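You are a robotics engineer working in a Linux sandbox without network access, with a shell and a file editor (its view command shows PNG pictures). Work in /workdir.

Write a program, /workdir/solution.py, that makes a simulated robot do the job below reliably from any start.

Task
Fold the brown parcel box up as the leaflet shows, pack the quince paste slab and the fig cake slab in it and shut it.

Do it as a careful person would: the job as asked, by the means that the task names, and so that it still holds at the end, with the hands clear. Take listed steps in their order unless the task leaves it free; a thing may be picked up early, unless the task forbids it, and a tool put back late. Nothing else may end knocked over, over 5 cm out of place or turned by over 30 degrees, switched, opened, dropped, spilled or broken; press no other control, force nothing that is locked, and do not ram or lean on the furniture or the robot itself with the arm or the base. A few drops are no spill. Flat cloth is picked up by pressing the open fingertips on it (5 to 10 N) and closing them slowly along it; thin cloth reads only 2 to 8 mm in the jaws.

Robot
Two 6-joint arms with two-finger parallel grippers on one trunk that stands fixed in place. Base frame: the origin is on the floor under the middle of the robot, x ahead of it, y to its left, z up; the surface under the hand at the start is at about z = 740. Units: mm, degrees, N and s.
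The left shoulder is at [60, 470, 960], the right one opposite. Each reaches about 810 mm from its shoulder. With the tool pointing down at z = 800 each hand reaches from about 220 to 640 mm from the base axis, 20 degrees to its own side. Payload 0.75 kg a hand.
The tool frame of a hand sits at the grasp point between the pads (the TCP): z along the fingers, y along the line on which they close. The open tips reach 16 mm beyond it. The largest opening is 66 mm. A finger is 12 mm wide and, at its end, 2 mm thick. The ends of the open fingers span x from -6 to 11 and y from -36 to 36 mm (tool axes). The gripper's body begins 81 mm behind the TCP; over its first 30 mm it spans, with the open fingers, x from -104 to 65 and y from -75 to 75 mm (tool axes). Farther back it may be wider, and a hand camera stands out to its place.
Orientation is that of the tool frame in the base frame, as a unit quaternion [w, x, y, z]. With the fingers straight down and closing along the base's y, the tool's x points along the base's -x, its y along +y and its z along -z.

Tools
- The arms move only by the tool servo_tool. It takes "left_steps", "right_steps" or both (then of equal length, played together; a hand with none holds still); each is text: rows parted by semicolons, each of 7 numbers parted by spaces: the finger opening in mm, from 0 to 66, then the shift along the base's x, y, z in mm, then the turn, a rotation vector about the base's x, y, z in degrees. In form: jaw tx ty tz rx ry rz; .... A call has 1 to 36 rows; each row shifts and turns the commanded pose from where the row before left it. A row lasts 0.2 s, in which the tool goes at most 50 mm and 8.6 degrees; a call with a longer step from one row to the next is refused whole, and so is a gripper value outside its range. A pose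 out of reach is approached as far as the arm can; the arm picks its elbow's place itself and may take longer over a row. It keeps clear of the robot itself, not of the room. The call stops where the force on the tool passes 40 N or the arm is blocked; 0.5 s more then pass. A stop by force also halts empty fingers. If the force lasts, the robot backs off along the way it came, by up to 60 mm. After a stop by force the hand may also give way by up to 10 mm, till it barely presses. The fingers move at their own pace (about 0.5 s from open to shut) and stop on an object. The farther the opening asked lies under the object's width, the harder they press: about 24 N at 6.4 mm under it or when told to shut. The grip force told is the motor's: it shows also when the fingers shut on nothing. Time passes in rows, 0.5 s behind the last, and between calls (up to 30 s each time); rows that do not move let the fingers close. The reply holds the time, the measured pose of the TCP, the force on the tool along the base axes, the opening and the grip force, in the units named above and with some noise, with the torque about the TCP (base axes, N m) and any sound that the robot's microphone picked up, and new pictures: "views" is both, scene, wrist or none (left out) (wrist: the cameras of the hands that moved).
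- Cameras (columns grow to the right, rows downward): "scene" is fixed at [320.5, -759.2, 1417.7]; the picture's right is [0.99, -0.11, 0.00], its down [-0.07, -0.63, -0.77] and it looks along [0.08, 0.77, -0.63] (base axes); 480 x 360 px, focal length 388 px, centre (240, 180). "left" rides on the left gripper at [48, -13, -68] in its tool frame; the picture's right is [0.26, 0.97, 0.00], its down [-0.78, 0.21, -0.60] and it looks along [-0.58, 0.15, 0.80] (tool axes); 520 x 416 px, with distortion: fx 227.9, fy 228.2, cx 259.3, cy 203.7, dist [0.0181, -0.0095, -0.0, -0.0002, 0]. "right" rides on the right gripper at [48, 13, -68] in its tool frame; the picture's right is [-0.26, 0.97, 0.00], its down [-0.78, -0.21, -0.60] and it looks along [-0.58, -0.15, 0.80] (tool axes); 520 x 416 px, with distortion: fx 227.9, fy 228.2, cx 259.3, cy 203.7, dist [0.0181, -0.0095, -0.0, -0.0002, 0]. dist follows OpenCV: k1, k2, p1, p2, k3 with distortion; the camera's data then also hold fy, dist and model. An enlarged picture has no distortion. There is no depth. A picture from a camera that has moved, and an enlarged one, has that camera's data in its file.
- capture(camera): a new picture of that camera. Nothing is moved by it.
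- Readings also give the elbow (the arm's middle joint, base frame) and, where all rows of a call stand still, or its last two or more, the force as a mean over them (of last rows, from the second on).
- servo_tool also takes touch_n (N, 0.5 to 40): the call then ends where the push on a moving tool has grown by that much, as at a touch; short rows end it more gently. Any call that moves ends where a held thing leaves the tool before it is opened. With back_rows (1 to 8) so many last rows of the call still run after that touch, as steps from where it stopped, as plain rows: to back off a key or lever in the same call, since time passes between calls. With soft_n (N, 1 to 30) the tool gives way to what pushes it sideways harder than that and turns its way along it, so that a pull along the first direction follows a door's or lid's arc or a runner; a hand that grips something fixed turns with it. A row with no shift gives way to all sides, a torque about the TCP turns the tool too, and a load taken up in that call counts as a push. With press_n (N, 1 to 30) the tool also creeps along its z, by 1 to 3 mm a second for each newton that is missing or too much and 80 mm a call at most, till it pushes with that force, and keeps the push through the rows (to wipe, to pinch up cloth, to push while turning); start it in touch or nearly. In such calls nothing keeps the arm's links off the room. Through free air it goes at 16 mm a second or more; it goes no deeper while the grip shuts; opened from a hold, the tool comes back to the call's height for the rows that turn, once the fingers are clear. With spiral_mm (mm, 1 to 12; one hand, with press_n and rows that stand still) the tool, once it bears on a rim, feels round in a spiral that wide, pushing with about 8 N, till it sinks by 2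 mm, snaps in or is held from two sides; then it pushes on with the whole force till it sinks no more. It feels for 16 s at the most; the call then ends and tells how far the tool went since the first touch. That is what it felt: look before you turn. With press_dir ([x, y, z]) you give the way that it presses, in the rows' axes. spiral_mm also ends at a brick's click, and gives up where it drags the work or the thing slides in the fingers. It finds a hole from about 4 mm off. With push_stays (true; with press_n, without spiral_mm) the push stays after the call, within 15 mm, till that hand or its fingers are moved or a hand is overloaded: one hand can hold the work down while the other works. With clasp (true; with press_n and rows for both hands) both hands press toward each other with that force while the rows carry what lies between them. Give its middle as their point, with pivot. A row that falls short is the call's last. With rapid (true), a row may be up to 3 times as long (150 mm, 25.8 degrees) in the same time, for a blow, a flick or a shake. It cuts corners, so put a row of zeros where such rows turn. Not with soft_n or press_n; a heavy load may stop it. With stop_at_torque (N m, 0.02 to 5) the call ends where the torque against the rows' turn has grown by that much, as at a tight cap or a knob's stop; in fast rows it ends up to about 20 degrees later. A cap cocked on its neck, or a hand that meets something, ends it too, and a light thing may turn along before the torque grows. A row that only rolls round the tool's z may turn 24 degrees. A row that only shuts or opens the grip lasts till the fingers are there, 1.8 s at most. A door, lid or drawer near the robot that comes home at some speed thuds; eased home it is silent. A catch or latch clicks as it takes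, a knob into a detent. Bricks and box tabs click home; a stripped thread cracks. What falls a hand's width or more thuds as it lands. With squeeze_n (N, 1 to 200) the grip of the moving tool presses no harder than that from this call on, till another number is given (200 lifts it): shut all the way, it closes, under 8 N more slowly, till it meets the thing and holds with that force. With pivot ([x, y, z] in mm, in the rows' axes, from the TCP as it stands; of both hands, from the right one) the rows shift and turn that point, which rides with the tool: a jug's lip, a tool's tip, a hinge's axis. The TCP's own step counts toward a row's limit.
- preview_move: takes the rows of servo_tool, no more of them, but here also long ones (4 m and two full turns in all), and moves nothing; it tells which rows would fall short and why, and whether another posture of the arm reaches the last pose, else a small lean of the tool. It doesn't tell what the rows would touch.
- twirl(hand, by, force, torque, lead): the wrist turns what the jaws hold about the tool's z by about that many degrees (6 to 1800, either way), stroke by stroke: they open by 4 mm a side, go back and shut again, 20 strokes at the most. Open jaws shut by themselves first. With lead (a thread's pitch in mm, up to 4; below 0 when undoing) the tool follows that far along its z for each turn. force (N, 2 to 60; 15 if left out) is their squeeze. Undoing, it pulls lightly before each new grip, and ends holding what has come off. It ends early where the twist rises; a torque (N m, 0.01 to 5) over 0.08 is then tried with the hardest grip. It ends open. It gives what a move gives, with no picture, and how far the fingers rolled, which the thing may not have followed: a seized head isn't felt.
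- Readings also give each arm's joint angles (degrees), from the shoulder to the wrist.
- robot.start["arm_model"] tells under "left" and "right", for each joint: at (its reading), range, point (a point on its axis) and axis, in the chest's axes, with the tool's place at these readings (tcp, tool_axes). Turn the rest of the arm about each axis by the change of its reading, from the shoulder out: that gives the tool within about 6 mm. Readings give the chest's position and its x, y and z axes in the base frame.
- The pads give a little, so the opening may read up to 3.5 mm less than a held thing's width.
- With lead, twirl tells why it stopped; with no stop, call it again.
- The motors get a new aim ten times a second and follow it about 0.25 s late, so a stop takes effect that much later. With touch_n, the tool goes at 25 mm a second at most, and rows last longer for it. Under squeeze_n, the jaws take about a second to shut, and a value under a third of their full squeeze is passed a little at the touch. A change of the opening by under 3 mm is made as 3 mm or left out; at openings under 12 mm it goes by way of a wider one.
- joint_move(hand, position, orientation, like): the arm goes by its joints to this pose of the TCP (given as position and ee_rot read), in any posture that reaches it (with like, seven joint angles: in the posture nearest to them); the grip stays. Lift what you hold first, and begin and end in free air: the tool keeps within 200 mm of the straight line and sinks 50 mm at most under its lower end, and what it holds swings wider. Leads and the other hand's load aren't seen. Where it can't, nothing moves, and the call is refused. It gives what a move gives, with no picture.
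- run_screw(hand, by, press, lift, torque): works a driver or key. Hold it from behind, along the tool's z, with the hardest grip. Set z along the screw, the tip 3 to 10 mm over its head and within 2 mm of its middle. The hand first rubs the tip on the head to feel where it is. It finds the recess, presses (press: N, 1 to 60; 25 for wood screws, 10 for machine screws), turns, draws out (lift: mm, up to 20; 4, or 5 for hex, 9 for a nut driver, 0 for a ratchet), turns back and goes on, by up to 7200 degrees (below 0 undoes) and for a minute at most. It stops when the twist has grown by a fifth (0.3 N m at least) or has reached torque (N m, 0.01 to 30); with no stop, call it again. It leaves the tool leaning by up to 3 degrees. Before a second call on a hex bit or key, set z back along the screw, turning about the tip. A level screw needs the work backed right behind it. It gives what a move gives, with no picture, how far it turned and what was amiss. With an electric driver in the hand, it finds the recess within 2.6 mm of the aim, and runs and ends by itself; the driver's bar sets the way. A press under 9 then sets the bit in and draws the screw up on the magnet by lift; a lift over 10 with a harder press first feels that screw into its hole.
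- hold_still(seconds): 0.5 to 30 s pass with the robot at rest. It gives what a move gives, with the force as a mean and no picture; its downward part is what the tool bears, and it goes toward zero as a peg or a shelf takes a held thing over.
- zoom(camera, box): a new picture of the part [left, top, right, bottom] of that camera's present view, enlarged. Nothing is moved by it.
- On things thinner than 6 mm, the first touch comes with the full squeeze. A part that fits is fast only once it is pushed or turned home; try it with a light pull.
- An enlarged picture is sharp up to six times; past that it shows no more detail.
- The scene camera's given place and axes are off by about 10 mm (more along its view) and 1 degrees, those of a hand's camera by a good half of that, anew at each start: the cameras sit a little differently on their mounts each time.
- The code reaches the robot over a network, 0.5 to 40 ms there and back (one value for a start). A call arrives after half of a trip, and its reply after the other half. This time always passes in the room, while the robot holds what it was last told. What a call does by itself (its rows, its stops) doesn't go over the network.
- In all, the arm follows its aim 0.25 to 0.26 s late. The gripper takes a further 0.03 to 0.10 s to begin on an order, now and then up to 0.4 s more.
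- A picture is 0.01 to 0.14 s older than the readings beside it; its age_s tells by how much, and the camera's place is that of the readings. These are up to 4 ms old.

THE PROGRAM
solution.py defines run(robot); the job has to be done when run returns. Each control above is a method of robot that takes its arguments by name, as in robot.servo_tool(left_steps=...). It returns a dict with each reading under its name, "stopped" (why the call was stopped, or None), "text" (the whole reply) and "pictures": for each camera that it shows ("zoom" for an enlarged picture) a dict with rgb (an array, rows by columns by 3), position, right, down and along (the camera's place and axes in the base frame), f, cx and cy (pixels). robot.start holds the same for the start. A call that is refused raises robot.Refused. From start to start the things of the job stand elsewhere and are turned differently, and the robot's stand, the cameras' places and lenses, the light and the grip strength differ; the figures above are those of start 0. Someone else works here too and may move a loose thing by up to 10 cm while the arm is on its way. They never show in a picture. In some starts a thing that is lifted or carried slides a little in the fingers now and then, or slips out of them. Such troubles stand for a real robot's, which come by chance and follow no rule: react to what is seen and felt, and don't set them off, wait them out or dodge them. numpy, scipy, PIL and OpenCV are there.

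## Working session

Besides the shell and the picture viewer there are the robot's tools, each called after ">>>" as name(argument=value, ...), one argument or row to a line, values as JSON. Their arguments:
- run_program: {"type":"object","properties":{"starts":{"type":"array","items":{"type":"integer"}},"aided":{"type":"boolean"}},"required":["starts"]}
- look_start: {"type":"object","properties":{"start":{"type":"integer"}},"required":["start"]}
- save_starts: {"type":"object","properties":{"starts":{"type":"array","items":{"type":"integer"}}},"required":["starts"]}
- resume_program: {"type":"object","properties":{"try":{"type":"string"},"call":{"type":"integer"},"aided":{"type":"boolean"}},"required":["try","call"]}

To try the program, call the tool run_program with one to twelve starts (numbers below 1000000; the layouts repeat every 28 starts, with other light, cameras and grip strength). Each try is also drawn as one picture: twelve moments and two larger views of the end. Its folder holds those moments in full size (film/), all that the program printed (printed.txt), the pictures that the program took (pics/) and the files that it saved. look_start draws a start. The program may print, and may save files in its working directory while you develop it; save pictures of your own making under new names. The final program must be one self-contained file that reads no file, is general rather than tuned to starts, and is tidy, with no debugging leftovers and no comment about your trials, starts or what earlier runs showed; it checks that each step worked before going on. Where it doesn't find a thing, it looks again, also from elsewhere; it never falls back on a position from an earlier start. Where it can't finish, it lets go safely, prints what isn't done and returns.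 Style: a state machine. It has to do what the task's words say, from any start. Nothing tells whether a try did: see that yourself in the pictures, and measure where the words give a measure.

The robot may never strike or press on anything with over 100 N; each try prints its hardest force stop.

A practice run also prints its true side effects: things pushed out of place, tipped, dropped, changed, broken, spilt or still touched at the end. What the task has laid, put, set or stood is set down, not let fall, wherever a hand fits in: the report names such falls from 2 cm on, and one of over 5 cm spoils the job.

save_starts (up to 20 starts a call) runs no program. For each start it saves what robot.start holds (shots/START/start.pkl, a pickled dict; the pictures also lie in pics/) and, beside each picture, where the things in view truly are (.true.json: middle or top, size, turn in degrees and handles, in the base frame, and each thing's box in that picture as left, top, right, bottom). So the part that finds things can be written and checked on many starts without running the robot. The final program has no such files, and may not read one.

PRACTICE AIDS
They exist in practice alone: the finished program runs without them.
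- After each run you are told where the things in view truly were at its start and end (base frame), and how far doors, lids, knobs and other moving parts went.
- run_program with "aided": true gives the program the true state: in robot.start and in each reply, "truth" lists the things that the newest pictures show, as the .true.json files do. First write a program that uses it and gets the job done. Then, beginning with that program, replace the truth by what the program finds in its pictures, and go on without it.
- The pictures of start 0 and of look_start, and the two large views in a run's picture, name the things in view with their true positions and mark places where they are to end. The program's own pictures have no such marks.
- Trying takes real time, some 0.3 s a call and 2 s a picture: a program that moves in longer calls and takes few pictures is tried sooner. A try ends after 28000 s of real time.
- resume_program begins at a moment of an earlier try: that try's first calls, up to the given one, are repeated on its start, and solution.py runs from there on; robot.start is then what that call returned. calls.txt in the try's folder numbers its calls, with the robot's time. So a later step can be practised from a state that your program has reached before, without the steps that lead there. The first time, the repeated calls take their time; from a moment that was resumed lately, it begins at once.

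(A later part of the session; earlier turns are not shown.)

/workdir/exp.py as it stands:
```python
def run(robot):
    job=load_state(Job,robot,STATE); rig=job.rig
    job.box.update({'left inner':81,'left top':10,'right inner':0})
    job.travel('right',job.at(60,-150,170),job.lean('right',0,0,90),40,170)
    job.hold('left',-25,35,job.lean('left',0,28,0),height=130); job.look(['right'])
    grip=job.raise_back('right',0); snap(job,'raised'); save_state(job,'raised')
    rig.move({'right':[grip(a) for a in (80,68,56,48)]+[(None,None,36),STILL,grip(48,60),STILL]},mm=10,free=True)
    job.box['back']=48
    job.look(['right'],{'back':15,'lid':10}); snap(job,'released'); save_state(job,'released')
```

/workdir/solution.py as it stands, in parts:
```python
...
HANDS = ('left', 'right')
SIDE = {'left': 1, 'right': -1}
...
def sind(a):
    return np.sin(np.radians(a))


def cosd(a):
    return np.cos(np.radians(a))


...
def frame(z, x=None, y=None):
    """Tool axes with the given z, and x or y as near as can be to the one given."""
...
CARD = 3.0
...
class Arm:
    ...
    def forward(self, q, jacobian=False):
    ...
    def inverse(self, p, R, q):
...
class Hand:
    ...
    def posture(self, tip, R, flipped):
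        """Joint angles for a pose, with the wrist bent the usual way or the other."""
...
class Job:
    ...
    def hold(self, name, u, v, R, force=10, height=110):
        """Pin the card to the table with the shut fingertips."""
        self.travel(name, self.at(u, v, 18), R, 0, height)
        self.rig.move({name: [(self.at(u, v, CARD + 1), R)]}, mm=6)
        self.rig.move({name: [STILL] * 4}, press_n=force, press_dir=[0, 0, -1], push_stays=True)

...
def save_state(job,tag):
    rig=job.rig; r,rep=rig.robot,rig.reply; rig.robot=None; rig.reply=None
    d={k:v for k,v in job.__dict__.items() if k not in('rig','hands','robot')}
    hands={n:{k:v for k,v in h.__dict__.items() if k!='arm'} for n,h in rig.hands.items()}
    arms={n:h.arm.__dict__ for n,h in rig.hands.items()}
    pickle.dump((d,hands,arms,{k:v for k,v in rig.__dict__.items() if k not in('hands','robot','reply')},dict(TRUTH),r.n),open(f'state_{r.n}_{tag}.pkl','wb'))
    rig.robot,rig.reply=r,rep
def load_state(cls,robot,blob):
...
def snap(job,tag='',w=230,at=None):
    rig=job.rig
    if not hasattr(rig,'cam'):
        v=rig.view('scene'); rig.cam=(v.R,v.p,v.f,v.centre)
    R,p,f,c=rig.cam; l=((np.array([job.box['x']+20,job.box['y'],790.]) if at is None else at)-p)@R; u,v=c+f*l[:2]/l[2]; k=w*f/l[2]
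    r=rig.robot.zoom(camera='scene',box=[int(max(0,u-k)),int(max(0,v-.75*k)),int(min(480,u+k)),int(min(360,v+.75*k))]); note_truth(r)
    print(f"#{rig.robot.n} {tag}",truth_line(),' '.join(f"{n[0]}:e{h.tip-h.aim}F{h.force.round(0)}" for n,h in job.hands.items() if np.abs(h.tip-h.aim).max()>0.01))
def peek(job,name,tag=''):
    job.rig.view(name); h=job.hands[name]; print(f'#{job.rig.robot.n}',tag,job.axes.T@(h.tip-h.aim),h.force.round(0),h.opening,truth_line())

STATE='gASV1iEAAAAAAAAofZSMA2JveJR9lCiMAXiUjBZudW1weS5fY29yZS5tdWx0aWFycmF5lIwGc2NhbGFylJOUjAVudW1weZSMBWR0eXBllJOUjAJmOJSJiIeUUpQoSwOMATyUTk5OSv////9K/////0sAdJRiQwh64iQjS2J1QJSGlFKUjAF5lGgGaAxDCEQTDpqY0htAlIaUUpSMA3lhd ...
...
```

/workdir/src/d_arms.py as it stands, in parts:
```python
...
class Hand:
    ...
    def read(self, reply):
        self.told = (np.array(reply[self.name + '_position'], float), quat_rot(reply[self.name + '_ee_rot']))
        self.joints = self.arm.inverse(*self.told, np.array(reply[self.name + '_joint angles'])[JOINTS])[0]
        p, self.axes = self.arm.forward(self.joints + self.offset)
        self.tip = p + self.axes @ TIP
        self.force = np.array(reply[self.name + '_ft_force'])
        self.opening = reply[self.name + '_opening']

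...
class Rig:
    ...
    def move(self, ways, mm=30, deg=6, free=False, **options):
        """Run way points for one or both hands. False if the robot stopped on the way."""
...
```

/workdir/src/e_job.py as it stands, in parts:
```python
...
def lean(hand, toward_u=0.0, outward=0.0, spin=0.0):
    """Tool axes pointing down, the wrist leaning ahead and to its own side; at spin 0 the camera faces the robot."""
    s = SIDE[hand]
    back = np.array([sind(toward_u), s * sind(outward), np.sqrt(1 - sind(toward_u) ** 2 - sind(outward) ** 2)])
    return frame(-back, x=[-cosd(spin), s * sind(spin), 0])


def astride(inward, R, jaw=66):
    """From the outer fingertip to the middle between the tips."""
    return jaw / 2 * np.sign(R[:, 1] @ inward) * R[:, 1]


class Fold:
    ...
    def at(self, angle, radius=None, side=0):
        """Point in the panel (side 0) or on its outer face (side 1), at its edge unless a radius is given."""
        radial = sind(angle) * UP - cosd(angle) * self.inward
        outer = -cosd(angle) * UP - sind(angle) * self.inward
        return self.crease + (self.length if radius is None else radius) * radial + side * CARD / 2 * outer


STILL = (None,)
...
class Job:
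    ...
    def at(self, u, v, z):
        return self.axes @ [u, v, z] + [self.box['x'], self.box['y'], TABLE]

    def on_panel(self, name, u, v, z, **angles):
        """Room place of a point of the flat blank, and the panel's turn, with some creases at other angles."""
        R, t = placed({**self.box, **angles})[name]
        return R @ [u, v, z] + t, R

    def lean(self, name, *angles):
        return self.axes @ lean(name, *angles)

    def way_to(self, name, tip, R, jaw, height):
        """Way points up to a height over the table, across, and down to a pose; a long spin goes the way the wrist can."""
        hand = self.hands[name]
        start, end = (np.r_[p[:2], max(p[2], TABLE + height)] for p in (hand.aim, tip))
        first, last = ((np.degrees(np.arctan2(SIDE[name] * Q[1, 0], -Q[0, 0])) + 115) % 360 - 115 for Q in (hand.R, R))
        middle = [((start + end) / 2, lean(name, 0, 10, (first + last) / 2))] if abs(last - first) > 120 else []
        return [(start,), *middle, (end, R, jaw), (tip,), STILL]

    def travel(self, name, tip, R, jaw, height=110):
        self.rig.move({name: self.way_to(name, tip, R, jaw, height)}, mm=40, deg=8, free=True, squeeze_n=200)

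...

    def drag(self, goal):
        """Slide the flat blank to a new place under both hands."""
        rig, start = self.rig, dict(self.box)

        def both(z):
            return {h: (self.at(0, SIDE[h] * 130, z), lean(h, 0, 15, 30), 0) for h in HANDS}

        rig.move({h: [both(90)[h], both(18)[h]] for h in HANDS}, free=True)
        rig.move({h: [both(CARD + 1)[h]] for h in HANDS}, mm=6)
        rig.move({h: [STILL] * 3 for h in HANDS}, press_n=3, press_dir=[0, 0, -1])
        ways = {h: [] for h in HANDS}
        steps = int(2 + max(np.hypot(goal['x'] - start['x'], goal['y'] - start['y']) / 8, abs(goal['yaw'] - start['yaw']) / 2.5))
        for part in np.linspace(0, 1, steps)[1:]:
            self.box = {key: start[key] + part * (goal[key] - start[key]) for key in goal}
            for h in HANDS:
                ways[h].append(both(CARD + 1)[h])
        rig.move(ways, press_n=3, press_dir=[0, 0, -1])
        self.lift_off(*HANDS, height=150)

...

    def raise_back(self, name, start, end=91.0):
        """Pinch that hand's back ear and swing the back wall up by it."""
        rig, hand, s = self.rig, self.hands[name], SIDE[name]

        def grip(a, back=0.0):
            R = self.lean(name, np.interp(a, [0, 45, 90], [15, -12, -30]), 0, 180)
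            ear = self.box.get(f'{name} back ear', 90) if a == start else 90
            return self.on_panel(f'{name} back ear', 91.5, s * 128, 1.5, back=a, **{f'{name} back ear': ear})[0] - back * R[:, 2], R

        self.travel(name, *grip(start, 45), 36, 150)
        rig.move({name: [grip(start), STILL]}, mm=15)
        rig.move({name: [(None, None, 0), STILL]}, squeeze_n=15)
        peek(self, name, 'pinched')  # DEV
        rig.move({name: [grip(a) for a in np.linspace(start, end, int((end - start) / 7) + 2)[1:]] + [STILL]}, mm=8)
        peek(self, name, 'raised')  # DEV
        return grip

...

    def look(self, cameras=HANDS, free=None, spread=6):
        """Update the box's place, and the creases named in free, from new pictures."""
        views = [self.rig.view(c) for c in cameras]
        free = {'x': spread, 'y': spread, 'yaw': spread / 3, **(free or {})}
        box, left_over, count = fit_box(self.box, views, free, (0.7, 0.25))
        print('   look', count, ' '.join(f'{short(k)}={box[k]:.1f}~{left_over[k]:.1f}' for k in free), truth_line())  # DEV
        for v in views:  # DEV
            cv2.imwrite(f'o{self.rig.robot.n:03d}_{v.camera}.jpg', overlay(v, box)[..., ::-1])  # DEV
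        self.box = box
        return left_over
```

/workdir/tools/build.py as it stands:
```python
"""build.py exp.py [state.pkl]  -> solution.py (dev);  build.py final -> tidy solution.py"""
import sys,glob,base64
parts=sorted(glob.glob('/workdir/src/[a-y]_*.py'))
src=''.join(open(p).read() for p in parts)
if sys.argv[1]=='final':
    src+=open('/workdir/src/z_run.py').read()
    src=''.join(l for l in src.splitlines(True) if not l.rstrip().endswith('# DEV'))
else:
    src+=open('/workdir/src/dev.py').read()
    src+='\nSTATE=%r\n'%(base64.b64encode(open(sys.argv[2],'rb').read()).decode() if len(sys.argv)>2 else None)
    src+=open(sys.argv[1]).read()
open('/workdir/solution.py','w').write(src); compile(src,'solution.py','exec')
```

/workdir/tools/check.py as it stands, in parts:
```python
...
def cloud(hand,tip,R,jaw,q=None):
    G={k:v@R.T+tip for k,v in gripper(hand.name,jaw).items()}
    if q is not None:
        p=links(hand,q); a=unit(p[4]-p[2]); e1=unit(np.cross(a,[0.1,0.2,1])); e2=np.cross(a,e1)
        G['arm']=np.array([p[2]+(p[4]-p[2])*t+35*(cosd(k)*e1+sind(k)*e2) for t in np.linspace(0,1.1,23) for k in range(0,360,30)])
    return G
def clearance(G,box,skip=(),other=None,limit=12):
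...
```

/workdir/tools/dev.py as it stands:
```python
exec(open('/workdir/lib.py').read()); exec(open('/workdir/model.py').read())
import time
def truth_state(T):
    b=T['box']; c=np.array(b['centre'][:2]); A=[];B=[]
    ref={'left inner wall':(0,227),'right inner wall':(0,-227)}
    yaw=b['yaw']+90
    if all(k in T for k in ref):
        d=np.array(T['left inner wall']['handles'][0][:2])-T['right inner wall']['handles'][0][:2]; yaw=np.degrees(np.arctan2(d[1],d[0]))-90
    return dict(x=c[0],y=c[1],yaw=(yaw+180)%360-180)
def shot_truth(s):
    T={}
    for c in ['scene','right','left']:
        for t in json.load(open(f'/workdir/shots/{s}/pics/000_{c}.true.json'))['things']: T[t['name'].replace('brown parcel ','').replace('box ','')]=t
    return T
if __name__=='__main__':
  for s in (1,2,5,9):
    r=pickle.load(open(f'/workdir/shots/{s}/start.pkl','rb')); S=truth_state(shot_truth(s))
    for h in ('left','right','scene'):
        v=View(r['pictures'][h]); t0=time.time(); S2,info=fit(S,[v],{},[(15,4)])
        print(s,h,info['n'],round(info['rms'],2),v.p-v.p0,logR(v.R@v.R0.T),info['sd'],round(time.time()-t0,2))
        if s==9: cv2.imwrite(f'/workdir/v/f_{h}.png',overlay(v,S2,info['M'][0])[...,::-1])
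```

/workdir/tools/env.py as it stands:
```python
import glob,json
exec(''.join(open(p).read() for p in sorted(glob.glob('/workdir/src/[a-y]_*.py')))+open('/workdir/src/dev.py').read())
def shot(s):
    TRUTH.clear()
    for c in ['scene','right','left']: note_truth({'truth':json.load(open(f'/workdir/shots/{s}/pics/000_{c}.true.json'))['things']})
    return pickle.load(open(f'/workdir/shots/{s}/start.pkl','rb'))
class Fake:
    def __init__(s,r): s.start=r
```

View /workdir/v/a.png

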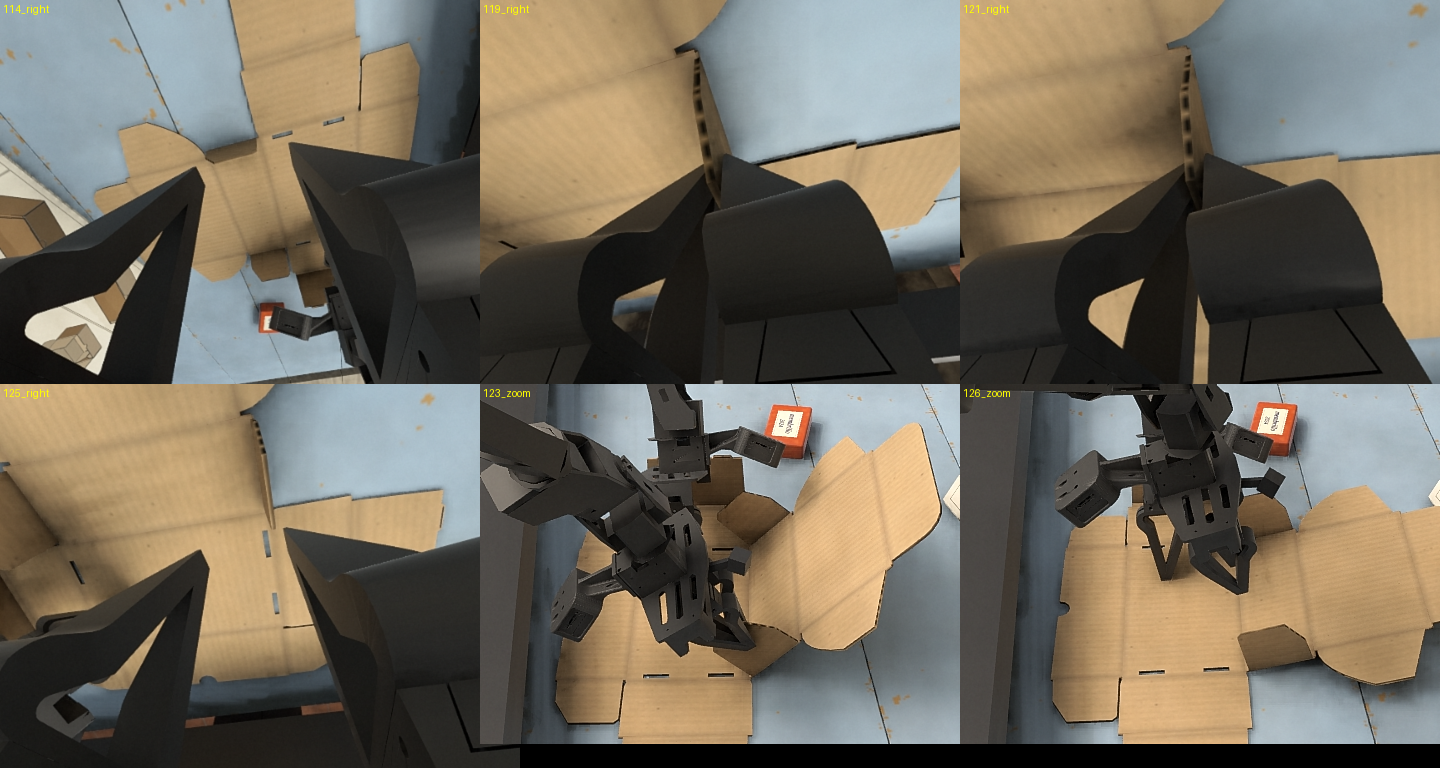

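```bash
cd /workdir && python3 - <<'E'
p='src/e_job.py'; s=open(p).read()
s=s.replace("np.interp(a, [0, 45, 90], [15, -12, -30])","np.interp(a, [0, 45, 90], [30, 0, -30])").replace("rig.move({name: [(None, None, 0), STILL]}, squeeze_n=15)","rig.move({name: [(None, None, 0), STILL]}, squeeze_n=3)")
open(p,'w').write(s)
E
python3 tools/build.py exp.py runs/032_start0/state_83_prefolded.pkl
```

```text
(no output)
```

>>> resume_program(
  try="032_start0",
  call=83,
  aided=true,
)

```text
start 0: the program ran to its end; ended at 172 s after 16 calls; force stops 0; side effects: sweet box is still touched; picture: runs/034_start0/film.png
truly, at the start (base frame, mm): brown parcel box middle [331.0, 38.0, 741.0], turned -89.0 degrees; quince paste slab middle [463.0, 295.0, 750.0], turned -106.0 degrees; brown parcel box inside top [335.0, 38.0, 743.0], turned -89.0 degrees; fig cake slab middle [377.0, -335.0, 750.0], turned -114.0 degrees; brown parcel box left back ear middle [416.0, 160.0, 741.0], turned to 0.0 degrees (shut 90.0, open 0.0); brown parcel box right wall top middle [334.0, -129.0, 741.0], turned to 0.0 degrees (shut 90.0, open 0.0); brown parcel box right inner wall middle [335.0, -164.0, 741.0], turned to 0.0 degrees (shut 90.0, open 0.0); brown parcel box left wall top middle [327.0, 205.0, 741.0], turned to 0.0 degrees (shut 90.0, open 0.0); brown parcel box left inner wall middle [326.0, 240.0, 741.0], turned to 0.0 degrees (shut 90.0, open 0.0); brown parcel box right outer wall middle [334.0, -93.0, 741.0], turned to -0.0 degrees (shut 90.0, open 0.0); brown parcel box left outer wall middle [328.0, 169.0, 741.0], turned to -0.0 degrees (shut 90.0, open 0.0); brown parcel box right front ear middle [246.0, -84.0, 741.0], turned to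 -0.0 degrees (shut 90.0, open 0.0); brown parcel box left lid wing middle [505.0, 153.0, 741.0], turned to 0.0 degrees (shut 90.0, open 0.0); brown parcel box right back ear middle [421.0, -80.0, 741.0], turned to 0.0 degrees (shut 90.0, open 0.0); brown parcel box left front ear middle [241.0, 156.0, 741.0], turned to -0.0 degrees (shut 90.0, open 0.0); brown parcel box back wall middle [420.0, 40.0, 741.0], turned to -0.0 degrees (shut 90.0, open 0.0)
truly, at the end (base frame, mm): brown parcel box middle [340.0, 5.0, 741.0], turned -89.0 degrees; brown parcel box inside top [344.0, 5.0, 743.0], turned -89.0 degrees; fig cake slab middle [377.0, -335.0, 750.0], turned -114.0 degrees; brown parcel box front wall middle [252.0, 4.0, 742.0], turned to 0.0 degrees (shut 90.0, open 0.0); brown parcel box left outer wall middle [338.0, 136.0, 742.0], turned to 0.1 degrees (shut 90.0, open 0.0); brown parcel box back wall middle [429.0, 6.0, 741.0], turned to -0.0 degrees (shut 90.0, open 0.0); brown parcel box left back ear middle [427.0, 103.0, 767.0], turned to 85.3 degrees (shut 90.0, open 0.0); brown parcel box left wall top middle [338.0, 172.0, 742.0], turned to 9.5 degrees (shut 90.0, open 0.0); brown parcel box left inner wall middle [338.0, 175.0, 775.0], turned to 81.1 degrees (shut 90.0, open 0.0); brown parcel box right back ear middle [429.0, -91.0, 766.0], turned to 84.2 degrees (shut 90.0, open 0.0); brown parcel box right outer wall middle [342.0, -126.0, 742.0], turned to 0.1 degrees (shut 90.0, open 0.0); brown parcel box right front ear middle [254.0, -116.0, 742.0], turned to 0.0 degrees (shut 90.0, open 0.0); brown parcel box lid middle [517.0, 8.0, 741.0], turned to 0.0 degrees (shut 90.0, open 0.0); brown parcel box right wall top middle [343.0,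 -162.0, 742.0], turned to -0.2 degrees (shut 90.0, open 0.0); brown parcel box right lid wing middle [518.0, -103.0, 742.0], turned to 0.0 degrees (shut 90.0, open 0.0); brown parcel box left lid wing middle [515.0, 119.0, 742.0], turned to 0.0 degrees (shut 90.0, open 0.0)
truly, parts that move: brown parcel box left back ear turns from 90 (shut) to 0 (open) degrees: 0 at the start, 0 to 85.3 on the way, 85.3 at the end; brown parcel box right wall top turns from 90 (shut) to 0 (open) degrees: 0 at the start, -0.2 to 0 on the way, -0.2 at the end; brown parcel box right inner wall turns from 90 (shut) to 0 (open) degrees: 0 at the start, -0.1 to 0 on the way, -0.1 at the end; brown parcel box left wall top turns from 90 (shut) to 0 (open) degrees: 0 at the start, 0 to 9.5 on the way, 9.5 at the end; brown parcel box left inner wall turns from 90 (shut) to 0 (open) degrees: 0 at the start, 0 to 81.1 on the way, 81.1 at the end; brown parcel box right outer wall turns from 90 (shut) to 0 (open) degrees: -0 at the start, -0 to 0.1 on the way, 0.1 at the end; brown parcel box left outer wall turns from 90 (shut) to 0 (open) degrees: -0 at the start, -0 to 0.1 on the way, 0.1 at the end; brown parcel box right front ear turns from 90 (shut) to 0 (open) degrees: -0 at the start, -0 to -0 on the way, 0 at the end
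   look 206 x=342.5~1.3 y=5.0~1.0 yaw=0.4~0.3 T[340,5,741 y1 t0] lbe=85 li=81 lt=10 rbe=84
REACH right [ 448.1 -100.3  893.8] 7.7 [  37.   70.    2.   20.  124. -116.]
REACH right [449.9 -98.5 884.5] 1.4 [  37.   70.    6.   21.  119. -132.]
REACH right [434.7 -92.3 774.4] 131.4 [  39.   70.    2.   22.  125. -130.]
#92 pinched [ -6.6  -3.7 126.7] [2. 1. 1.] 0.0 T[340,5,741 y1 t0] lbe=85 li=81 lt=10 rbe=84
REACH right [430.7 -89.4 778.2] 126.6 [  40.   70.    2.   21.  125. -125.]
#94 raised [ 41.9   6.3 102.1] [ 5.  6. -2.] 0.0 T[340,5,741 y1 t0] lbe=85 li=81 lt=10 rbe=84
#96 raised T[340,5,741 y1 t0] lbe=85 li=81 lt=10 rbe=84 l:e[ 4.5 -2.5 -0.4]F[-6.  6. 11.] r:e[ 41.9   6.6 102.1]F[ 5.  6. -2.]
REACH right [369.7 -89.8 778.8] 303.0 [  65.   70.    2.  -74.  125. -172.]
   look 69 x=342.3~1.5 y=3.0~1.5 yaw=0.3~0.4 back=37.6~8.6 lid=0.0~10.0 T[340,5,741 y1 t0] lbe=85 li=81 lt=10 rbe=84
#99 released T[340,5,741 y1 t0] lbe=85 li=81 lt=10 rbe=84 l:e[ 4.5 -2.5 -0.4]F[-6.  7. 11.]
```

```bash
cd /workdir && cat > tools/dry.py <<'E'
"""Kinematic dry run of solution.py (dev build with a state): prints REACH / SINGULAR warnings."""
import pickle,base64,builtins
G={}; exec(open('/workdir/solution.py').read(),G)
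import numpy as np
from scipy.spatial.transform import Rotation
class Dry:
    Refused=RuntimeError
    def __init__(s):
        s.start=pickle.load(open('/workdir/shots/0/start.pkl','rb'))
        s.arm={n:G['Arm'](s.start['arm_model'][n],np.array(s.start['chest position'],float)) for n in G['HANDS']}
        s.r=dict(s.start); s.cmd={}; s.q={}; s.rows=0
        H=pickle.loads(base64.b64decode(G['STATE']))[1]
        for n in s.arm: s.cmd[n]=H[n]['command']; s.q[n]=H[n]['joints']; s.set(n,H[n]['jaw'])
        s.start=dict(s.r)
    def set(s,n,jaw):
        s.q[n]=s.arm[n].inverse(*s.cmd[n],s.q[n])[0]; p,R=s.arm[n].forward(s.q[n]); x,y,z,w=Rotation.from_matrix(R).as_quat()
        s.r.update({n+'_position':p,n+'_ee_rot':[w,x,y,z],n+'_joint angles':np.insert(s.q[n],2,0),n+'_opening':max(jaw,2.),'stopped':None})
    def servo_tool(s,**k):
        for n in s.arm:
            for row in filter(None,k.get(n+'_steps','').split(';')):
                v=np.array(row.split(),float); s.cmd[n]=(s.cmd[n][0]+v[1:4],G['rotv'](v[4:])@s.cmd[n][1]); s.set(n,v[0]); s.rows+=1
        return dict(s.r)
    def hold_still(s,**k): return dict(s.r)
def sync(self):
    self.aim,self.R=self.arm.forward(self.q+self.offset); self.aim=self.aim+self.R@G['TIP']
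G['Hand'].sync=sync
G['remark']=lambda rig:G['WARNED'].clear()
for f in('snap','peek','save_state'): G[f]=lambda job,*a,f=f,**k:builtins.print(' .',f,*a)
G['Job'].look=lambda self,*a,**k:{}
G['print']=lambda *a,**k:builtins.print(*a) if a and a[0] in('REACH','SINGULAR') else None
G['run'](Dry())
E
sed -i 's/\[30, 0, -30\]/[18, -5, -30]/' src/e_job.py; python3 tools/build.py exp.py runs/032_start0/state_83_prefolded.pkl; python3 tools/dry.py
```

```text
 . peek right pinched
 . peek right raised
 . snap raised
 . save_state raised
 . snap released
 . save_state released
```

>>> resume_program(
  try="032_start0",
  call=83,
  aided=true,
)

```text
start 0: the program ran to its end; ended at 176 s after 16 calls; force stops 0; side effects: sweet box is still touched; picture: runs/035_start0/film.png
truly, at the start (base frame, mm): brown parcel box middle [331.0, 38.0, 741.0], turned -89.0 degrees; quince paste slab middle [463.0, 295.0, 750.0], turned -106.0 degrees; brown parcel box inside top [335.0, 38.0, 743.0], turned -89.0 degrees; fig cake slab middle [377.0, -335.0, 750.0], turned -114.0 degrees; brown parcel box left back ear middle [416.0, 160.0, 741.0], turned to 0.0 degrees (shut 90.0, open 0.0); brown parcel box right wall top middle [334.0, -129.0, 741.0], turned to 0.0 degrees (shut 90.0, open 0.0); brown parcel box right inner wall middle [335.0, -164.0, 741.0], turned to 0.0 degrees (shut 90.0, open 0.0); brown parcel box left wall top middle [327.0, 205.0, 741.0], turned to 0.0 degrees (shut 90.0, open 0.0); brown parcel box left inner wall middle [326.0, 240.0, 741.0], turned to 0.0 degrees (shut 90.0, open 0.0); brown parcel box right outer wall middle [334.0, -93.0, 741.0], turned to -0.0 degrees (shut 90.0, open 0.0); brown parcel box left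 outer wall middle [328.0, 169.0, 741.0], turned to -0.0 degrees (shut 90.0, open 0.0); brown parcel box right front ear middle [246.0, -84.0, 741.0], turned to -0.0 degrees (shut 90.0, open 0.0); brown parcel box left lid wing middle [505.0, 153.0, 741.0], turned to 0.0 degrees (shut 90.0, open 0.0); brown parcel box right back ear middle [421.0, -80.0, 741.0], turned to 0.0 degrees (shut 90.0, open 0.0); brown parcel box left front ear middle [241.0, 156.0, 741.0], turned to -0.0 degrees (shut 90.0, open 0.0); brown parcel box back wall middle [420.0, 40.0, 741.0], turned to -0.0 degrees (shut 90.0, open 0.0)
truly, at the end (base frame, mm): brown parcel box middle [326.0, 0.0, 741.0], turned -100.0 degrees; quince paste slab middle [463.0, 295.0, 750.0], turned -106.0 degrees; brown parcel box inside top [330.0, -1.0, 743.0], turned -100.0 degrees; fig cake slab middle [377.0, -335.0, 750.0], turned -114.0 degrees; brown parcel box front wall middle [238.0, 15.0, 742.0], turned to 0.8 degrees (shut 90.0, open 0.0); brown parcel box left outer wall middle [349.0, 129.0, 742.0], turned to 0.0 degrees (shut 90.0, open 0.0); brown parcel box right back ear middle [393.0, -112.0, 769.0], turned to 82.1 degrees (shut 90.0, open 0.0); brown parcel box left front ear middle [260.0, 133.0, 742.0], turned to 0.0 degrees (shut 90.0, open 0.0); brown parcel box back wall middle [414.0, -16.0, 744.0], turned to 4.2 degrees (shut 90.0, open 0.0); brown parcel box left back ear middle [427.0, 80.0, 769.0], turned to 85.3 degrees (shut 90.0, open 0.0); brown parcel box left wall top middle [355.0, 164.0, 742.0], turned to 9.5 degrees (shut 90.0, open 0.0); brown parcel box left inner wall middle [355.0, 167.0, 775.0], turned to 81.1 degrees (shut 90.0, open 0.0); brown parcel box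 right outer wall middle [303.0, -129.0, 742.0], turned to 0.1 degrees (shut 90.0, open 0.0); brown parcel box right lid wing middle [480.0, -140.0, 750.0], turned to 0.0 degrees (shut 90.0, open 0.0); brown parcel box right wall top middle [297.0, -165.0, 742.0], turned to -0.1 degrees (shut 90.0, open 0.0); brown parcel box lid middle [499.0, -31.0, 750.0], turned to -0.7 degrees (shut 90.0, open 0.0)
truly, parts that move: brown parcel box left back ear turns from 90 (shut) to 0 (open) degrees: 0 at the start, 0 to 85.3 on the way, 85.3 at the end; brown parcel box right wall top turns from 90 (shut) to 0 (open) degrees: 0 at the start, -0.2 to 0 on the way, -0.1 at the end; brown parcel box right inner wall turns from 90 (shut) to 0 (open) degrees: 0 at the start, -0.1 to 0 on the way, -0 at the end; brown parcel box left wall top turns from 90 (shut) to 0 (open) degrees: 0 at the start, 0 to 9.5 on the way, 9.5 at the end; brown parcel box left inner wall turns from 90 (shut) to 0 (open) degrees: 0 at the start, 0 to 81.1 on the way, 81.1 at the end; brown parcel box right outer wall turns from 90 (shut) to 0 (open) degrees: -0 at the start, -0 to 0.1 on the way, 0.1 at the end; brown parcel box left outer wall turns from 90 (shut) to 0 (open) degrees: -0 at the start, -0 to 0.1 on the way, 0 at the end; brown parcel box right front ear turns from 90 (shut) to 0 (open) degrees: -0 at the start, -0 to -0 on the way, 0 at the end
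   look 204 x=342.7~1.3 y=4.8~1.0 yaw=0.4~0.3 T[340,5,741 y1 t0] lbe=85 li=81 lt=10 rbe=84
#92 pinched [-5.3 -2.   1.3] [-4. -4.  1.] 3.2 T[341,4,741 y1 t0] lbe=85 li=81 lt=10 rbe=86
NOTE stopped in row 15 (right hand): the held thing left the tool; the commanded pose is now the measured one ['stopped in row 15 (right hand): the held thing left the tool; the commanded pose is now the measured one']
#94 raised [0. 0. 0.] [ 1. -1.  0.] 0.0 T[325,0,741 y-10 t0] back=4 lbe=85 li=81 lt=10 rbe=84
#96 raised T[325,0,741 y-10 t0] back=4 lbe=85 li=81 lt=10 rbe=84 
   look 19 x=323.8~2.2 y=-3.6~1.7 yaw=-2.3~0.6 back=41.4~2.9 lid=3.5~8.9 T[326,0,741 y-10 t0] back=4 lbe=85 li=81 lt=10 rbe=82
#99 released T[326,0,741 y-10 t0] back=4 lbe=85 li=81 lt=10 rbe=82 l:e[ 0.6 -0.1  0.1]F[-7.  5. 12.]
```

```bash
cd /workdir
python3 - <<'E'
p='src/e_job.py'; s=open(p).read()
a=s.index('    def raise_back('); b=s.index('    def look(self')
s=s[:a]+'''    def ear_grip(self, name, slant, facing, **angles):
        """Pose that pinches a back ear. Slant is the tool's angle to the wall's normal; facing 1 has the camera toward the lid."""
        s = SIDE[name]
        tip, R = self.on_panel(f'{name} back ear', 96, s * 122, CARD / 2, **angles)
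        return tip, R @ frame([-sind(slant), -s * cosd(slant), 0], x=[facing * cosd(slant), -facing * s * sind(slant), 0])

    def raise_back(self, name, facing, end, lean=18):
        """Pinch that hand's back ear and turn the back wall up by it. Returns the grip's slant."""
        rig, start = self.rig, self.box.get('back', 0)
        slant = start + lean
        tip, R = self.ear_grip(name, slant, facing)
        self.travel(name, tip - 45 * R[:, 2], R, 36, 130)
        rig.move({name: [(tip, R), STILL]}, mm=15)
        rig.move({name: [(None, None, 0), STILL]}, squeeze_n=20)
        peek(self, name, 'pinched')  # DEV
        rig.move({name: [self.ear_grip(name, slant, facing, back=a) for a in np.linspace(start, end, 16)[1:]] + [STILL]})
        self.box['back'] = end
        peek(self, name, 'raised')  # DEV
        return slant

    def fork(self, name, spin):
        """Poses that fork a side wall, by the place of the outer fingertip: on the table's side or on the outer wall."""
        s = SIDE[name]

        def pose(v, z, tilt, jaw):
            R = self.lean(name, 0 if spin == 0 else np.interp(tilt, [10, 25], [-8, 0]), tilt, spin and np.interp(tilt, [12, 25], [180, 165]))
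            return self.at(-15, s * v, z) + astride(self.axes @ [0, -s, 0], R, jaw), R, jaw

        def on_wall(angle, radius, tilt, jaw):
            return pose(98.2 + radius * cosd(angle) + 1.5 * sind(angle), 1.5 + radius * sind(angle) - 1.5 * cosd(angle), tilt, jaw)

        return pose, on_wall

    def lift_side(self, name):
        pose, on_wall = self.fork(name, 0)
        self.travel(name, *pose(228, 8, 52, 58), 100)
        self.rig.move({name: [pose(175, 6, 52, 58), pose(162, 9, 52, 58), STILL]}, mm=10)
        peek(self, name, 'entered')  # DEV
        self.rig.move({name: [on_wall(a, 56, 52, 58) for a in range(20, 100, 6)] + [STILL]})
        peek(self, name, 'lifted')  # DEV
        self.rig.move({name: [on_wall(a, 56, 52, 58) for a in range(90, 40, -8)] + [pose(180, 50, 52, 58), pose(200, 100, 40, 58), STILL]}, free=True)

    def roll_side(self, name):
        pose, on_wall = self.fork(name, 180)
        a = self.box[name + ' outer']
        tip, R, jaw = on_wall(a, 56, 25, 55)
        self.travel(name, tip + self.axes @ [0, SIDE[name] * 35, 25], R, jaw, 150)
        self.rig.move({name: [(tip + self.axes @ [0, SIDE[name] * 18, 0],)] + [on_wall(b, 56, 25, 55) for b in np.linspace(a, 91, 9)] + [STILL]}, mm=10)
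        peek(self, name, 'upright')  # DEV
        self.rig.move({name: [on_wall(91, r, t, j) for r, t, j in ((42, 25, 58), (32, 20, 58), (27, 12, 55), (24, 5, 42))] + [STILL]}, mm=5, deg=3)
        peek(self, name, 'half')  # DEV
        self.rig.move({name: [on_wall(91, r, t, j) for r, t, j in ((23, 3, 36), (22, 2, 30), (21, 0, 24), (21, 0, 18), (21, 0, 12))] + [STILL]}, mm=5, deg=3)
        peek(self, name, 'down')  # DEV
        self.rig.move({name: [(None, None, 0), STILL]}, squeeze_n=20)
        peek(self, name, 'pinch')  # DEV

'''+s[b:]
open(p,'w').write(s)
E
cat > exp.py <<'E'
def run(robot):
    job=load_state(Job,robot,STATE); rig=job.rig
    job.box.update({'left inner':81,'left top':10,'right inner':0})
    job.travel('right',job.at(60,-150,170),job.lean('right',0,0,40),40,170); job.look(['right'])
    slant=job.raise_back('right',-1,76)
    rig.move({'right':[job.ear_grip('right',slant,-1,back=a) for a in np.linspace(76,36,8)]+[(None,None,36),STILL]})
    h=job.hands['right']; rig.move({'right':[(h.aim-50*h.R[:,2],),STILL]},free=True)
    job.box['back']=34
    job.travel('right',job.at(30,-150,170),job.lean('right',0,0,130),40,170)
    job.look(['right'],{'back':15}); snap(job,'released'); save_state(job,'released')
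    slant=job.raise_back('right',1,88)
    rig.move({'right':[STILL]*4},press_n=10,press_dir=[0,0,-1],push_stays=True); job.box['back']=92
    job.travel('left',job.at(-20,200,130),job.lean('left',0,25,0),58,130); job.look(['left'],{'back':5})
    snap(job,'held'); save_state(job,'held')
    job.lift_side('left'); job.box['left outer']=45; job.look(['left'],{'left outer':15}); snap(job,'lifted'); save_state(job,'lifted')
    job.roll_side('left'); snap(job,'rolled'); save_state(job,'rolled')
E
python3 tools/build.py exp.py runs/032_start0/state_83_prefolded.pkl; python3 tools/dry.py
cat > /tmp/c.py <<'E'
exec(open('/workdir/tools/check.py').read())
job=Job(Fake(shot(0))); h=job.hands['right']
for X,front,facing,slant,angles in ((315,0,-1,18,(0,40,76)),(372,90,1,52,(34,60,92)),(340,0,1,52,(34,92))):
  job.box={'x':X,'y':0,'yaw':0,'front':front,**{f'{s} back ear':86 for s in HANDS},**{f'{s} front ear':86*front/90 for s in HANDS},**{f'{s} inner':90 for s in HANDS}}
  for a in angles:
    job.box['back']=a; tip,R=job.ear_grip('right',slant,facing); q=h.posture(tip,R,False)
    print(X,a,q.round(0),clearance(cloud(h,tip,R,3,q),job.box,skip=['right back ear'],limit=20))
E
python3 /tmp/c.py
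```

```text
 . peek right pinched
 . peek right raised
 . snap released
 . save_state released
 . peek right pinched
 . peek right raised
 . snap held
 . save_state held
 . peek left entered
 . peek left lifted
 . snap lifted
 . save_state lifted
 . peek left upright
 . peek left half
 . peek left down
 . peek left pinch
 . snap rolled
 . save_state rolled
315 0 [40. 54. 59. 15. 79. 35.] 
315 40 [ 55.  32.  99. -27.  36.  73.] 
315 76 [ 72.  37. 113. -91.  52. 145.] rail/ri:13
372 34 [  39.   59.   45.   13.   89. -146.] 
372 60 [  48.   39.   82.   -5.   52. -133.] 
372 92 [ 61.  35. 105. -67.  36. -68.] f-/rfe:3 f+/rfe:5 f-/front:15
340 34 [  41.   52.   59.   14.   82. -145.] 
340 92 [ 65.  33. 108. -67.  38. -63.] block/platform:-2
```

```bash
cd /workdir && python3 - <<'E'
p='src/e_job.py'; s=open(p).read()
s=s.replace("def drag(self, goal):","def drag(self, goal, apart=130):").replace("self.at(0, SIDE[h] * 130, z), lean(h, 0, 15, 30), 0)","self.at(-10, SIDE[h] * apart, z), lean(h, 0, 18, 30), 0)")
s=s.replace("        rig.move({h: [both(90)[h], both(18)[h]] for h in HANDS}, free=True)","        rig.move({h: self.way_to(h, *both(18)[h], 110) for h in HANDS}, free=True, squeeze_n=200)")
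open(p,'w').write(s)
s=open('exp.py').read()
s=s.replace("    slant=job.raise_back('right',1,88)","    job.drag({'x':372,'y':-10,'yaw':0},80); job.look(HANDS,{'back':10}); save_state(job,'dragged')\n    job.travel('left',job.at(-20,200,130),job.lean('left',0,25,0),58,130)\n    slant=job.raise_back('right',1,88)")
s=s.replace("    job.travel('left',job.at(-20,200,130),job.lean('left',0,25,0),58,130); job.look(['left'],{'back':5})","    job.look(['left'],{'back':5})")
open('exp.py','w').write(s)
E
python3 tools/build.py exp.py runs/032_start0/state_83_prefolded.pkl; python3 tools/dry.py | grep -v '^ \.'
```

```text
REACH right [ 451.9 -153.6  876. ] 11.2 [  22.   24.  107.   72.   48. -172.]
REACH right [ 493.7 -167.8  779.4] 18.6 [  11.   70.   67.   84.   94. -172.]
REACH right [ 468.  -132.   741.5] 164.6 [  16.   70.   68.   88.   91. -172.]
REACH right [ 467.8 -132.   745.5] 181.4 [  16.   70.   69.   86.   89. -172.]
REACH right [ 429.9 -132.   781. ] 468.0 [  20.   48.  106.   98.   65. -172.]
```

>>> resume_program(
  try="032_start0",
  call=83,
  aided=true,
)

```text
start 0: the program ran to its end; ended at 235 s after 49 calls; force stops 0; side effects: sweet box right side is still touched; sweet box left inner is still touched; picture: runs/036_start0/film.png
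truly, at the start (base frame, mm): brown parcel box middle [331.0, 38.0, 741.0], turned -89.0 degrees; quince paste slab middle [463.0, 295.0, 750.0], turned -106.0 degrees; brown parcel box inside top [335.0, 38.0, 743.0], turned -89.0 degrees; fig cake slab middle [377.0, -335.0, 750.0], turned -114.0 degrees; brown parcel box left back ear middle [416.0, 160.0, 741.0], turned to 0.0 degrees (shut 90.0, open 0.0); brown parcel box right wall top middle [334.0, -129.0, 741.0], turned to 0.0 degrees (shut 90.0, open 0.0); brown parcel box right inner wall middle [335.0, -164.0, 741.0], turned to 0.0 degrees (shut 90.0, open 0.0); brown parcel box left wall top middle [327.0, 205.0, 741.0], turned to 0.0 degrees (shut 90.0, open 0.0); brown parcel box left inner wall middle [326.0, 240.0, 741.0], turned to 0.0 degrees (shut 90.0, open 0.0); brown parcel box right outer wall middle [334.0, -93.0, 741.0], turned to -0.0 degrees (shut 90.0, open 0.0); brown parcel box left outer wall middle [328.0, 169.0, 741.0], turned to -0.0 degrees (shut 90.0, open 0.0); brown parcel box right front ear middle [246.0, -84.0, 741.0], turned to -0.0 degrees (shut 90.0, open 0.0); brown parcel box left lid wing middle [505.0, 153.0, 741.0], turned to 0.0 degrees (shut 90.0, open 0.0); brown parcel box right back ear middle [421.0, -80.0, 741.0], turned to 0.0 degrees (shut 90.0, open 0.0); brown parcel box left front ear middle [241.0, 156.0, 741.0], turned to -0.0 degrees (shut 90.0, open 0.0); brown parcel box back wall middle [420.0, 40.0, 741.0], turned to -0.0 degrees (shut 90.0, open 0.0)
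truly, at the end (base frame, mm): brown parcel box middle [340.0, -56.0, 742.0], turned -80.0 degrees; quince paste slab middle [463.0, 295.0, 750.0], turned -106.0 degrees; brown parcel box inside top [344.0, -55.0, 743.0], turned -80.0 degrees; fig cake slab middle [379.0, -346.0, 750.0], turned -116.0 degrees; brown parcel box left inner wall middle [316.0, 85.0, 759.0], turned to 140.3 degrees (shut 90.0, open 0.0); brown parcel box right back ear middle [443.0, -138.0, 766.0], turned to 83.2 degrees (shut 90.0, open 0.0); brown parcel box left outer wall middle [318.0, 73.0, 741.0], turned to -0.0 degrees (shut 90.0, open 0.0); brown parcel box right outer wall middle [362.0, -185.0, 742.0], turned to 0.0 degrees (shut 90.0, open 0.0); brown parcel box left wall top middle [312.0, 108.0, 742.0], turned to 8.0 degrees (shut 90.0, open 0.0); brown parcel box right wall top middle [368.0, -221.0, 742.0], turned to 0.1 degrees (shut 90.0, open 0.0); brown parcel box left back ear middle [410.0, 54.0, 767.0], turned to 85.4 degrees (shut 90.0, open 0.0); brown parcel box right inner wall middle [374.0, -255.0, 742.0], turned to 0.3 degrees (shut 90.0, open 0.0); brown parcel box left front ear middle [234.0, 48.0, 742.0], turned to 0.8 degrees (shut 90.0, open 0.0); brown parcel box back wall middle [428.0, -41.0, 742.0], turned to 0.0 degrees (shut 90.0, open 0.0); brown parcel box right lid wing middle [533.0, -136.0, 742.0], turned to 0.1 degrees (shut 90.0, open 0.0); brown parcel box right front ear middle [274.0, -189.0, 742.0], turned to 0.4 degrees (shut 90.0, open 0.0)
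truly, parts that move: brown parcel box left back ear turns from 90 (shut) to 0 (open) degrees: 0 at the start, 0 to 89.3 on the way, 85.4 at the end; brown parcel box right wall top turns from 90 (shut) to 0 (open) degrees: 0 at the start, -0.2 to 0.2 on the way, 0.1 at the end; brown parcel box right inner wall turns from 90 (shut) to 0 (open) degrees: 0 at the start, -0.1 to 0.3 on the way, 0.3 at the end; brown parcel box left wall top turns from 90 (shut) to 0 (open) degrees: 0 at the start, 0 to 14.3 on the way, 8 at the end; brown parcel box left inner wall turns from 90 (shut) to 0 (open) degrees: 0 at the start, 0 to 141.4 on the way, 140.3 at the end; brown parcel box right outer wall turns from 90 (shut) to 0 (open) degrees: -0 at the start, -0 to 0.4 on the way, 0 at the end; brown parcel box left outer wall turns from 90 (shut) to 0 (open) degrees: -0 at the start, -0 to 3.8 on the way, -0 at the end; brown parcel box right front ear turns from 90 (shut) to 0 (open) degrees: -0 at the start, -0 to 0.4 on the way, 0.4 at the end
   look 134 x=340.5~1.4 y=7.6~1.3 yaw=0.3~0.3 T[338,8,742 y1 t0] lbe=85 li=81 lt=10 rbe=84
#89 pinched [-4.8  0.3 -3.2] [-3. -3.  2.] 2.0 T[338,9,741 y1 t0] lbe=85 li=81 lt=10 rbe=85
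#91 raised [-0.7 -1.   3.8] [1. 2. 3.] 2.1 T[285,-4,748 y6 t6] back=16 front=5 lbe=85 rbe=90
   look 46 x=325.2~1.7 y=3.2~1.4 yaw=-2.5~0.4 back=34.0~2.7 T[295,-9,742 y8 t0] lbe=85 li=81 lt=9 rbe=83
#97 released T[295,-9,742 y8 t0] lbe=85 li=81 rbe=83 l:e[-0.6 -0.2  0.2]F[-0.  0. -4.]
   look 55 x=355.3~1.9 y=-23.0~1.7 yaw=0.9~0.5 back=14.1~1.8 T[336,-19,742 y6 t0] lbe=86 li=81 lt=9 rbe=83
REACH right [ 446.2 -156.4  874.2] 13.0 [  22.   26.  102.   61.   53. -172.]
REACH right [ 481.7 -175.3  798.2] 14.8 [  13.   70.   56.   71.  101. -172.]
REACH right [ 452.  -143.5  751.1] 180.9 [  16.   70.   60.   73.   96. -172.]
#109 pinched [16.3  1.4 35.4] [ 6. -0.  2.] 0.0 T[336,-19,742 y6 t0] lbe=86 li=81 lt=9 rbe=83
REACH right [ 451.  -143.5  754.4] 198.0 [  17.   70.   63.   72.   93. -172.]
#111 raised [ -0.9  -5.1 -11.4] [ 4.  1. -1.] 0.0 T[336,-19,742 y6 t0] lbe=86 li=81 lt=9 rbe=83
REACH right [ 415.  -144.1  781. ] 439.0 [  22.   40.  110.   88.   52. -172.]
   look 26 x=354.3~2.0 y=-22.1~4.0 yaw=1.4~0.4 back=92.0~5.0 T[336,-19,742 y6 t0] lbe=86 li=81 lt=9 rbe=83
#114 held T[336,-19,742 y6 t0] lbe=86 li=81 lt=9 rbe=83 l:e[ 0.2  0.1 -0. ]F[ 4. -4. -2.] r:e[ -0.2  -4.6 -21.1]F[-5. -2.  3.]
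#117 entered [0.1 0.1 0.5] [-2.  4.  3.] 57.5 T[340,-50,742 y8 t0] lbe=86 li=99 lt=11 rbe=83
#119 lifted [ 0.3  0.4 -2.3] [-4.  5.  3.] 57.5 T[340,-61,742 y9 t0] lbe=85 li=114 lo=4 lt=13 rbe=83
   look 2 x=356.1~4.4 y=-21.6~5.7 yaw=0.8~1.4 lo=43.0~5.0 T[340,-61,741 y9 t0] lbe=85 li=82 lt=10 rbe=83
#122 lifted T[340,-61,741 y9 t0] lbe=85 li=82 lt=10 rbe=83 r:e[  0.1  -4.3 -35.7]F[-4. -2.  4.]
#125 upright [-1.2  0.3 -4.2] [-5.  6.  2.] 54.6 T[340,-62,742 y10 t0] lbe=85 li=110 lo=4 lt=12 rbe=83
#127 half [-0.8 -0.5 -1.6] [-3.  7.  2.] 41.4 T[340,-62,742 y10 t0] lbe=85 li=135 lt=14 rbe=83
#129 down [-0.2 -5.4  5.1] [  4. -11.   3.] 16.1 T[340,-56,742 y10 t0] lbe=85 li=141 lt=8 rbe=83
#131 pinch [-0.2 -4.9  6.5] [ 3. -8.  4.] 14.8 T[340,-56,742 y10 t0] lbe=85 li=140 lt=8 rbe=83
#132 rolled T[340,-56,742 y10 t0] lbe=85 li=140 lt=8 rbe=83 l:e[-0.1 -4.9  6.5]F[ 3. -8.  4.] r:e[  0.8  -4.  -35.2]F[-3. -1.  3.]
```

```bash
cd /workdir
cat > exp.py <<'E'
def run(robot):
    job=load_state(Job,robot,STATE); rig=job.rig
    job.box.update({'left inner':81,'left top':10,'right inner':0})
    job.travel('right',job.at(60,-150,170),job.lean('right',0,0,90),40,170)
    job.hold('left',10,5,job.lean('left',0,35,0),force=28,height=130); job.look(['right'])
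    def grip(a,back=0):
        R=job.lean('right',np.interp(a,[0,90],[15,-25]),0,180)
        return job.on_panel('right back ear',96,-133,1.5,back=a,**{'right back ear':86})[0]-back*R[:,2],R
    job.travel('right',*grip(0,45),36,150); rig.move({'right':[grip(0),STILL]},mm=15); rig.move({'right':[(None,None,0),STILL]},squeeze_n=12)
    peek(job,'right','pinched'); L=job.hands['left']; l0=L.tip
    for a in (15,30,45,60,75,90,75,60,45):
        rig.move({'right':[grip(a),STILL]},mm=4); peek(job,'right',str(a)); print('      left',L.tip-l0,L.force)
    rig.move({'right':[(None,None,36),STILL,grip(45,60),STILL]},mm=10,free=True); peek(job,'right','free')
E
python3 tools/build.py exp.py runs/032_start0/state_83_prefolded.pkl; python3 tools/dry.py | grep -v '^ \.'
```

```text
(no output)
```

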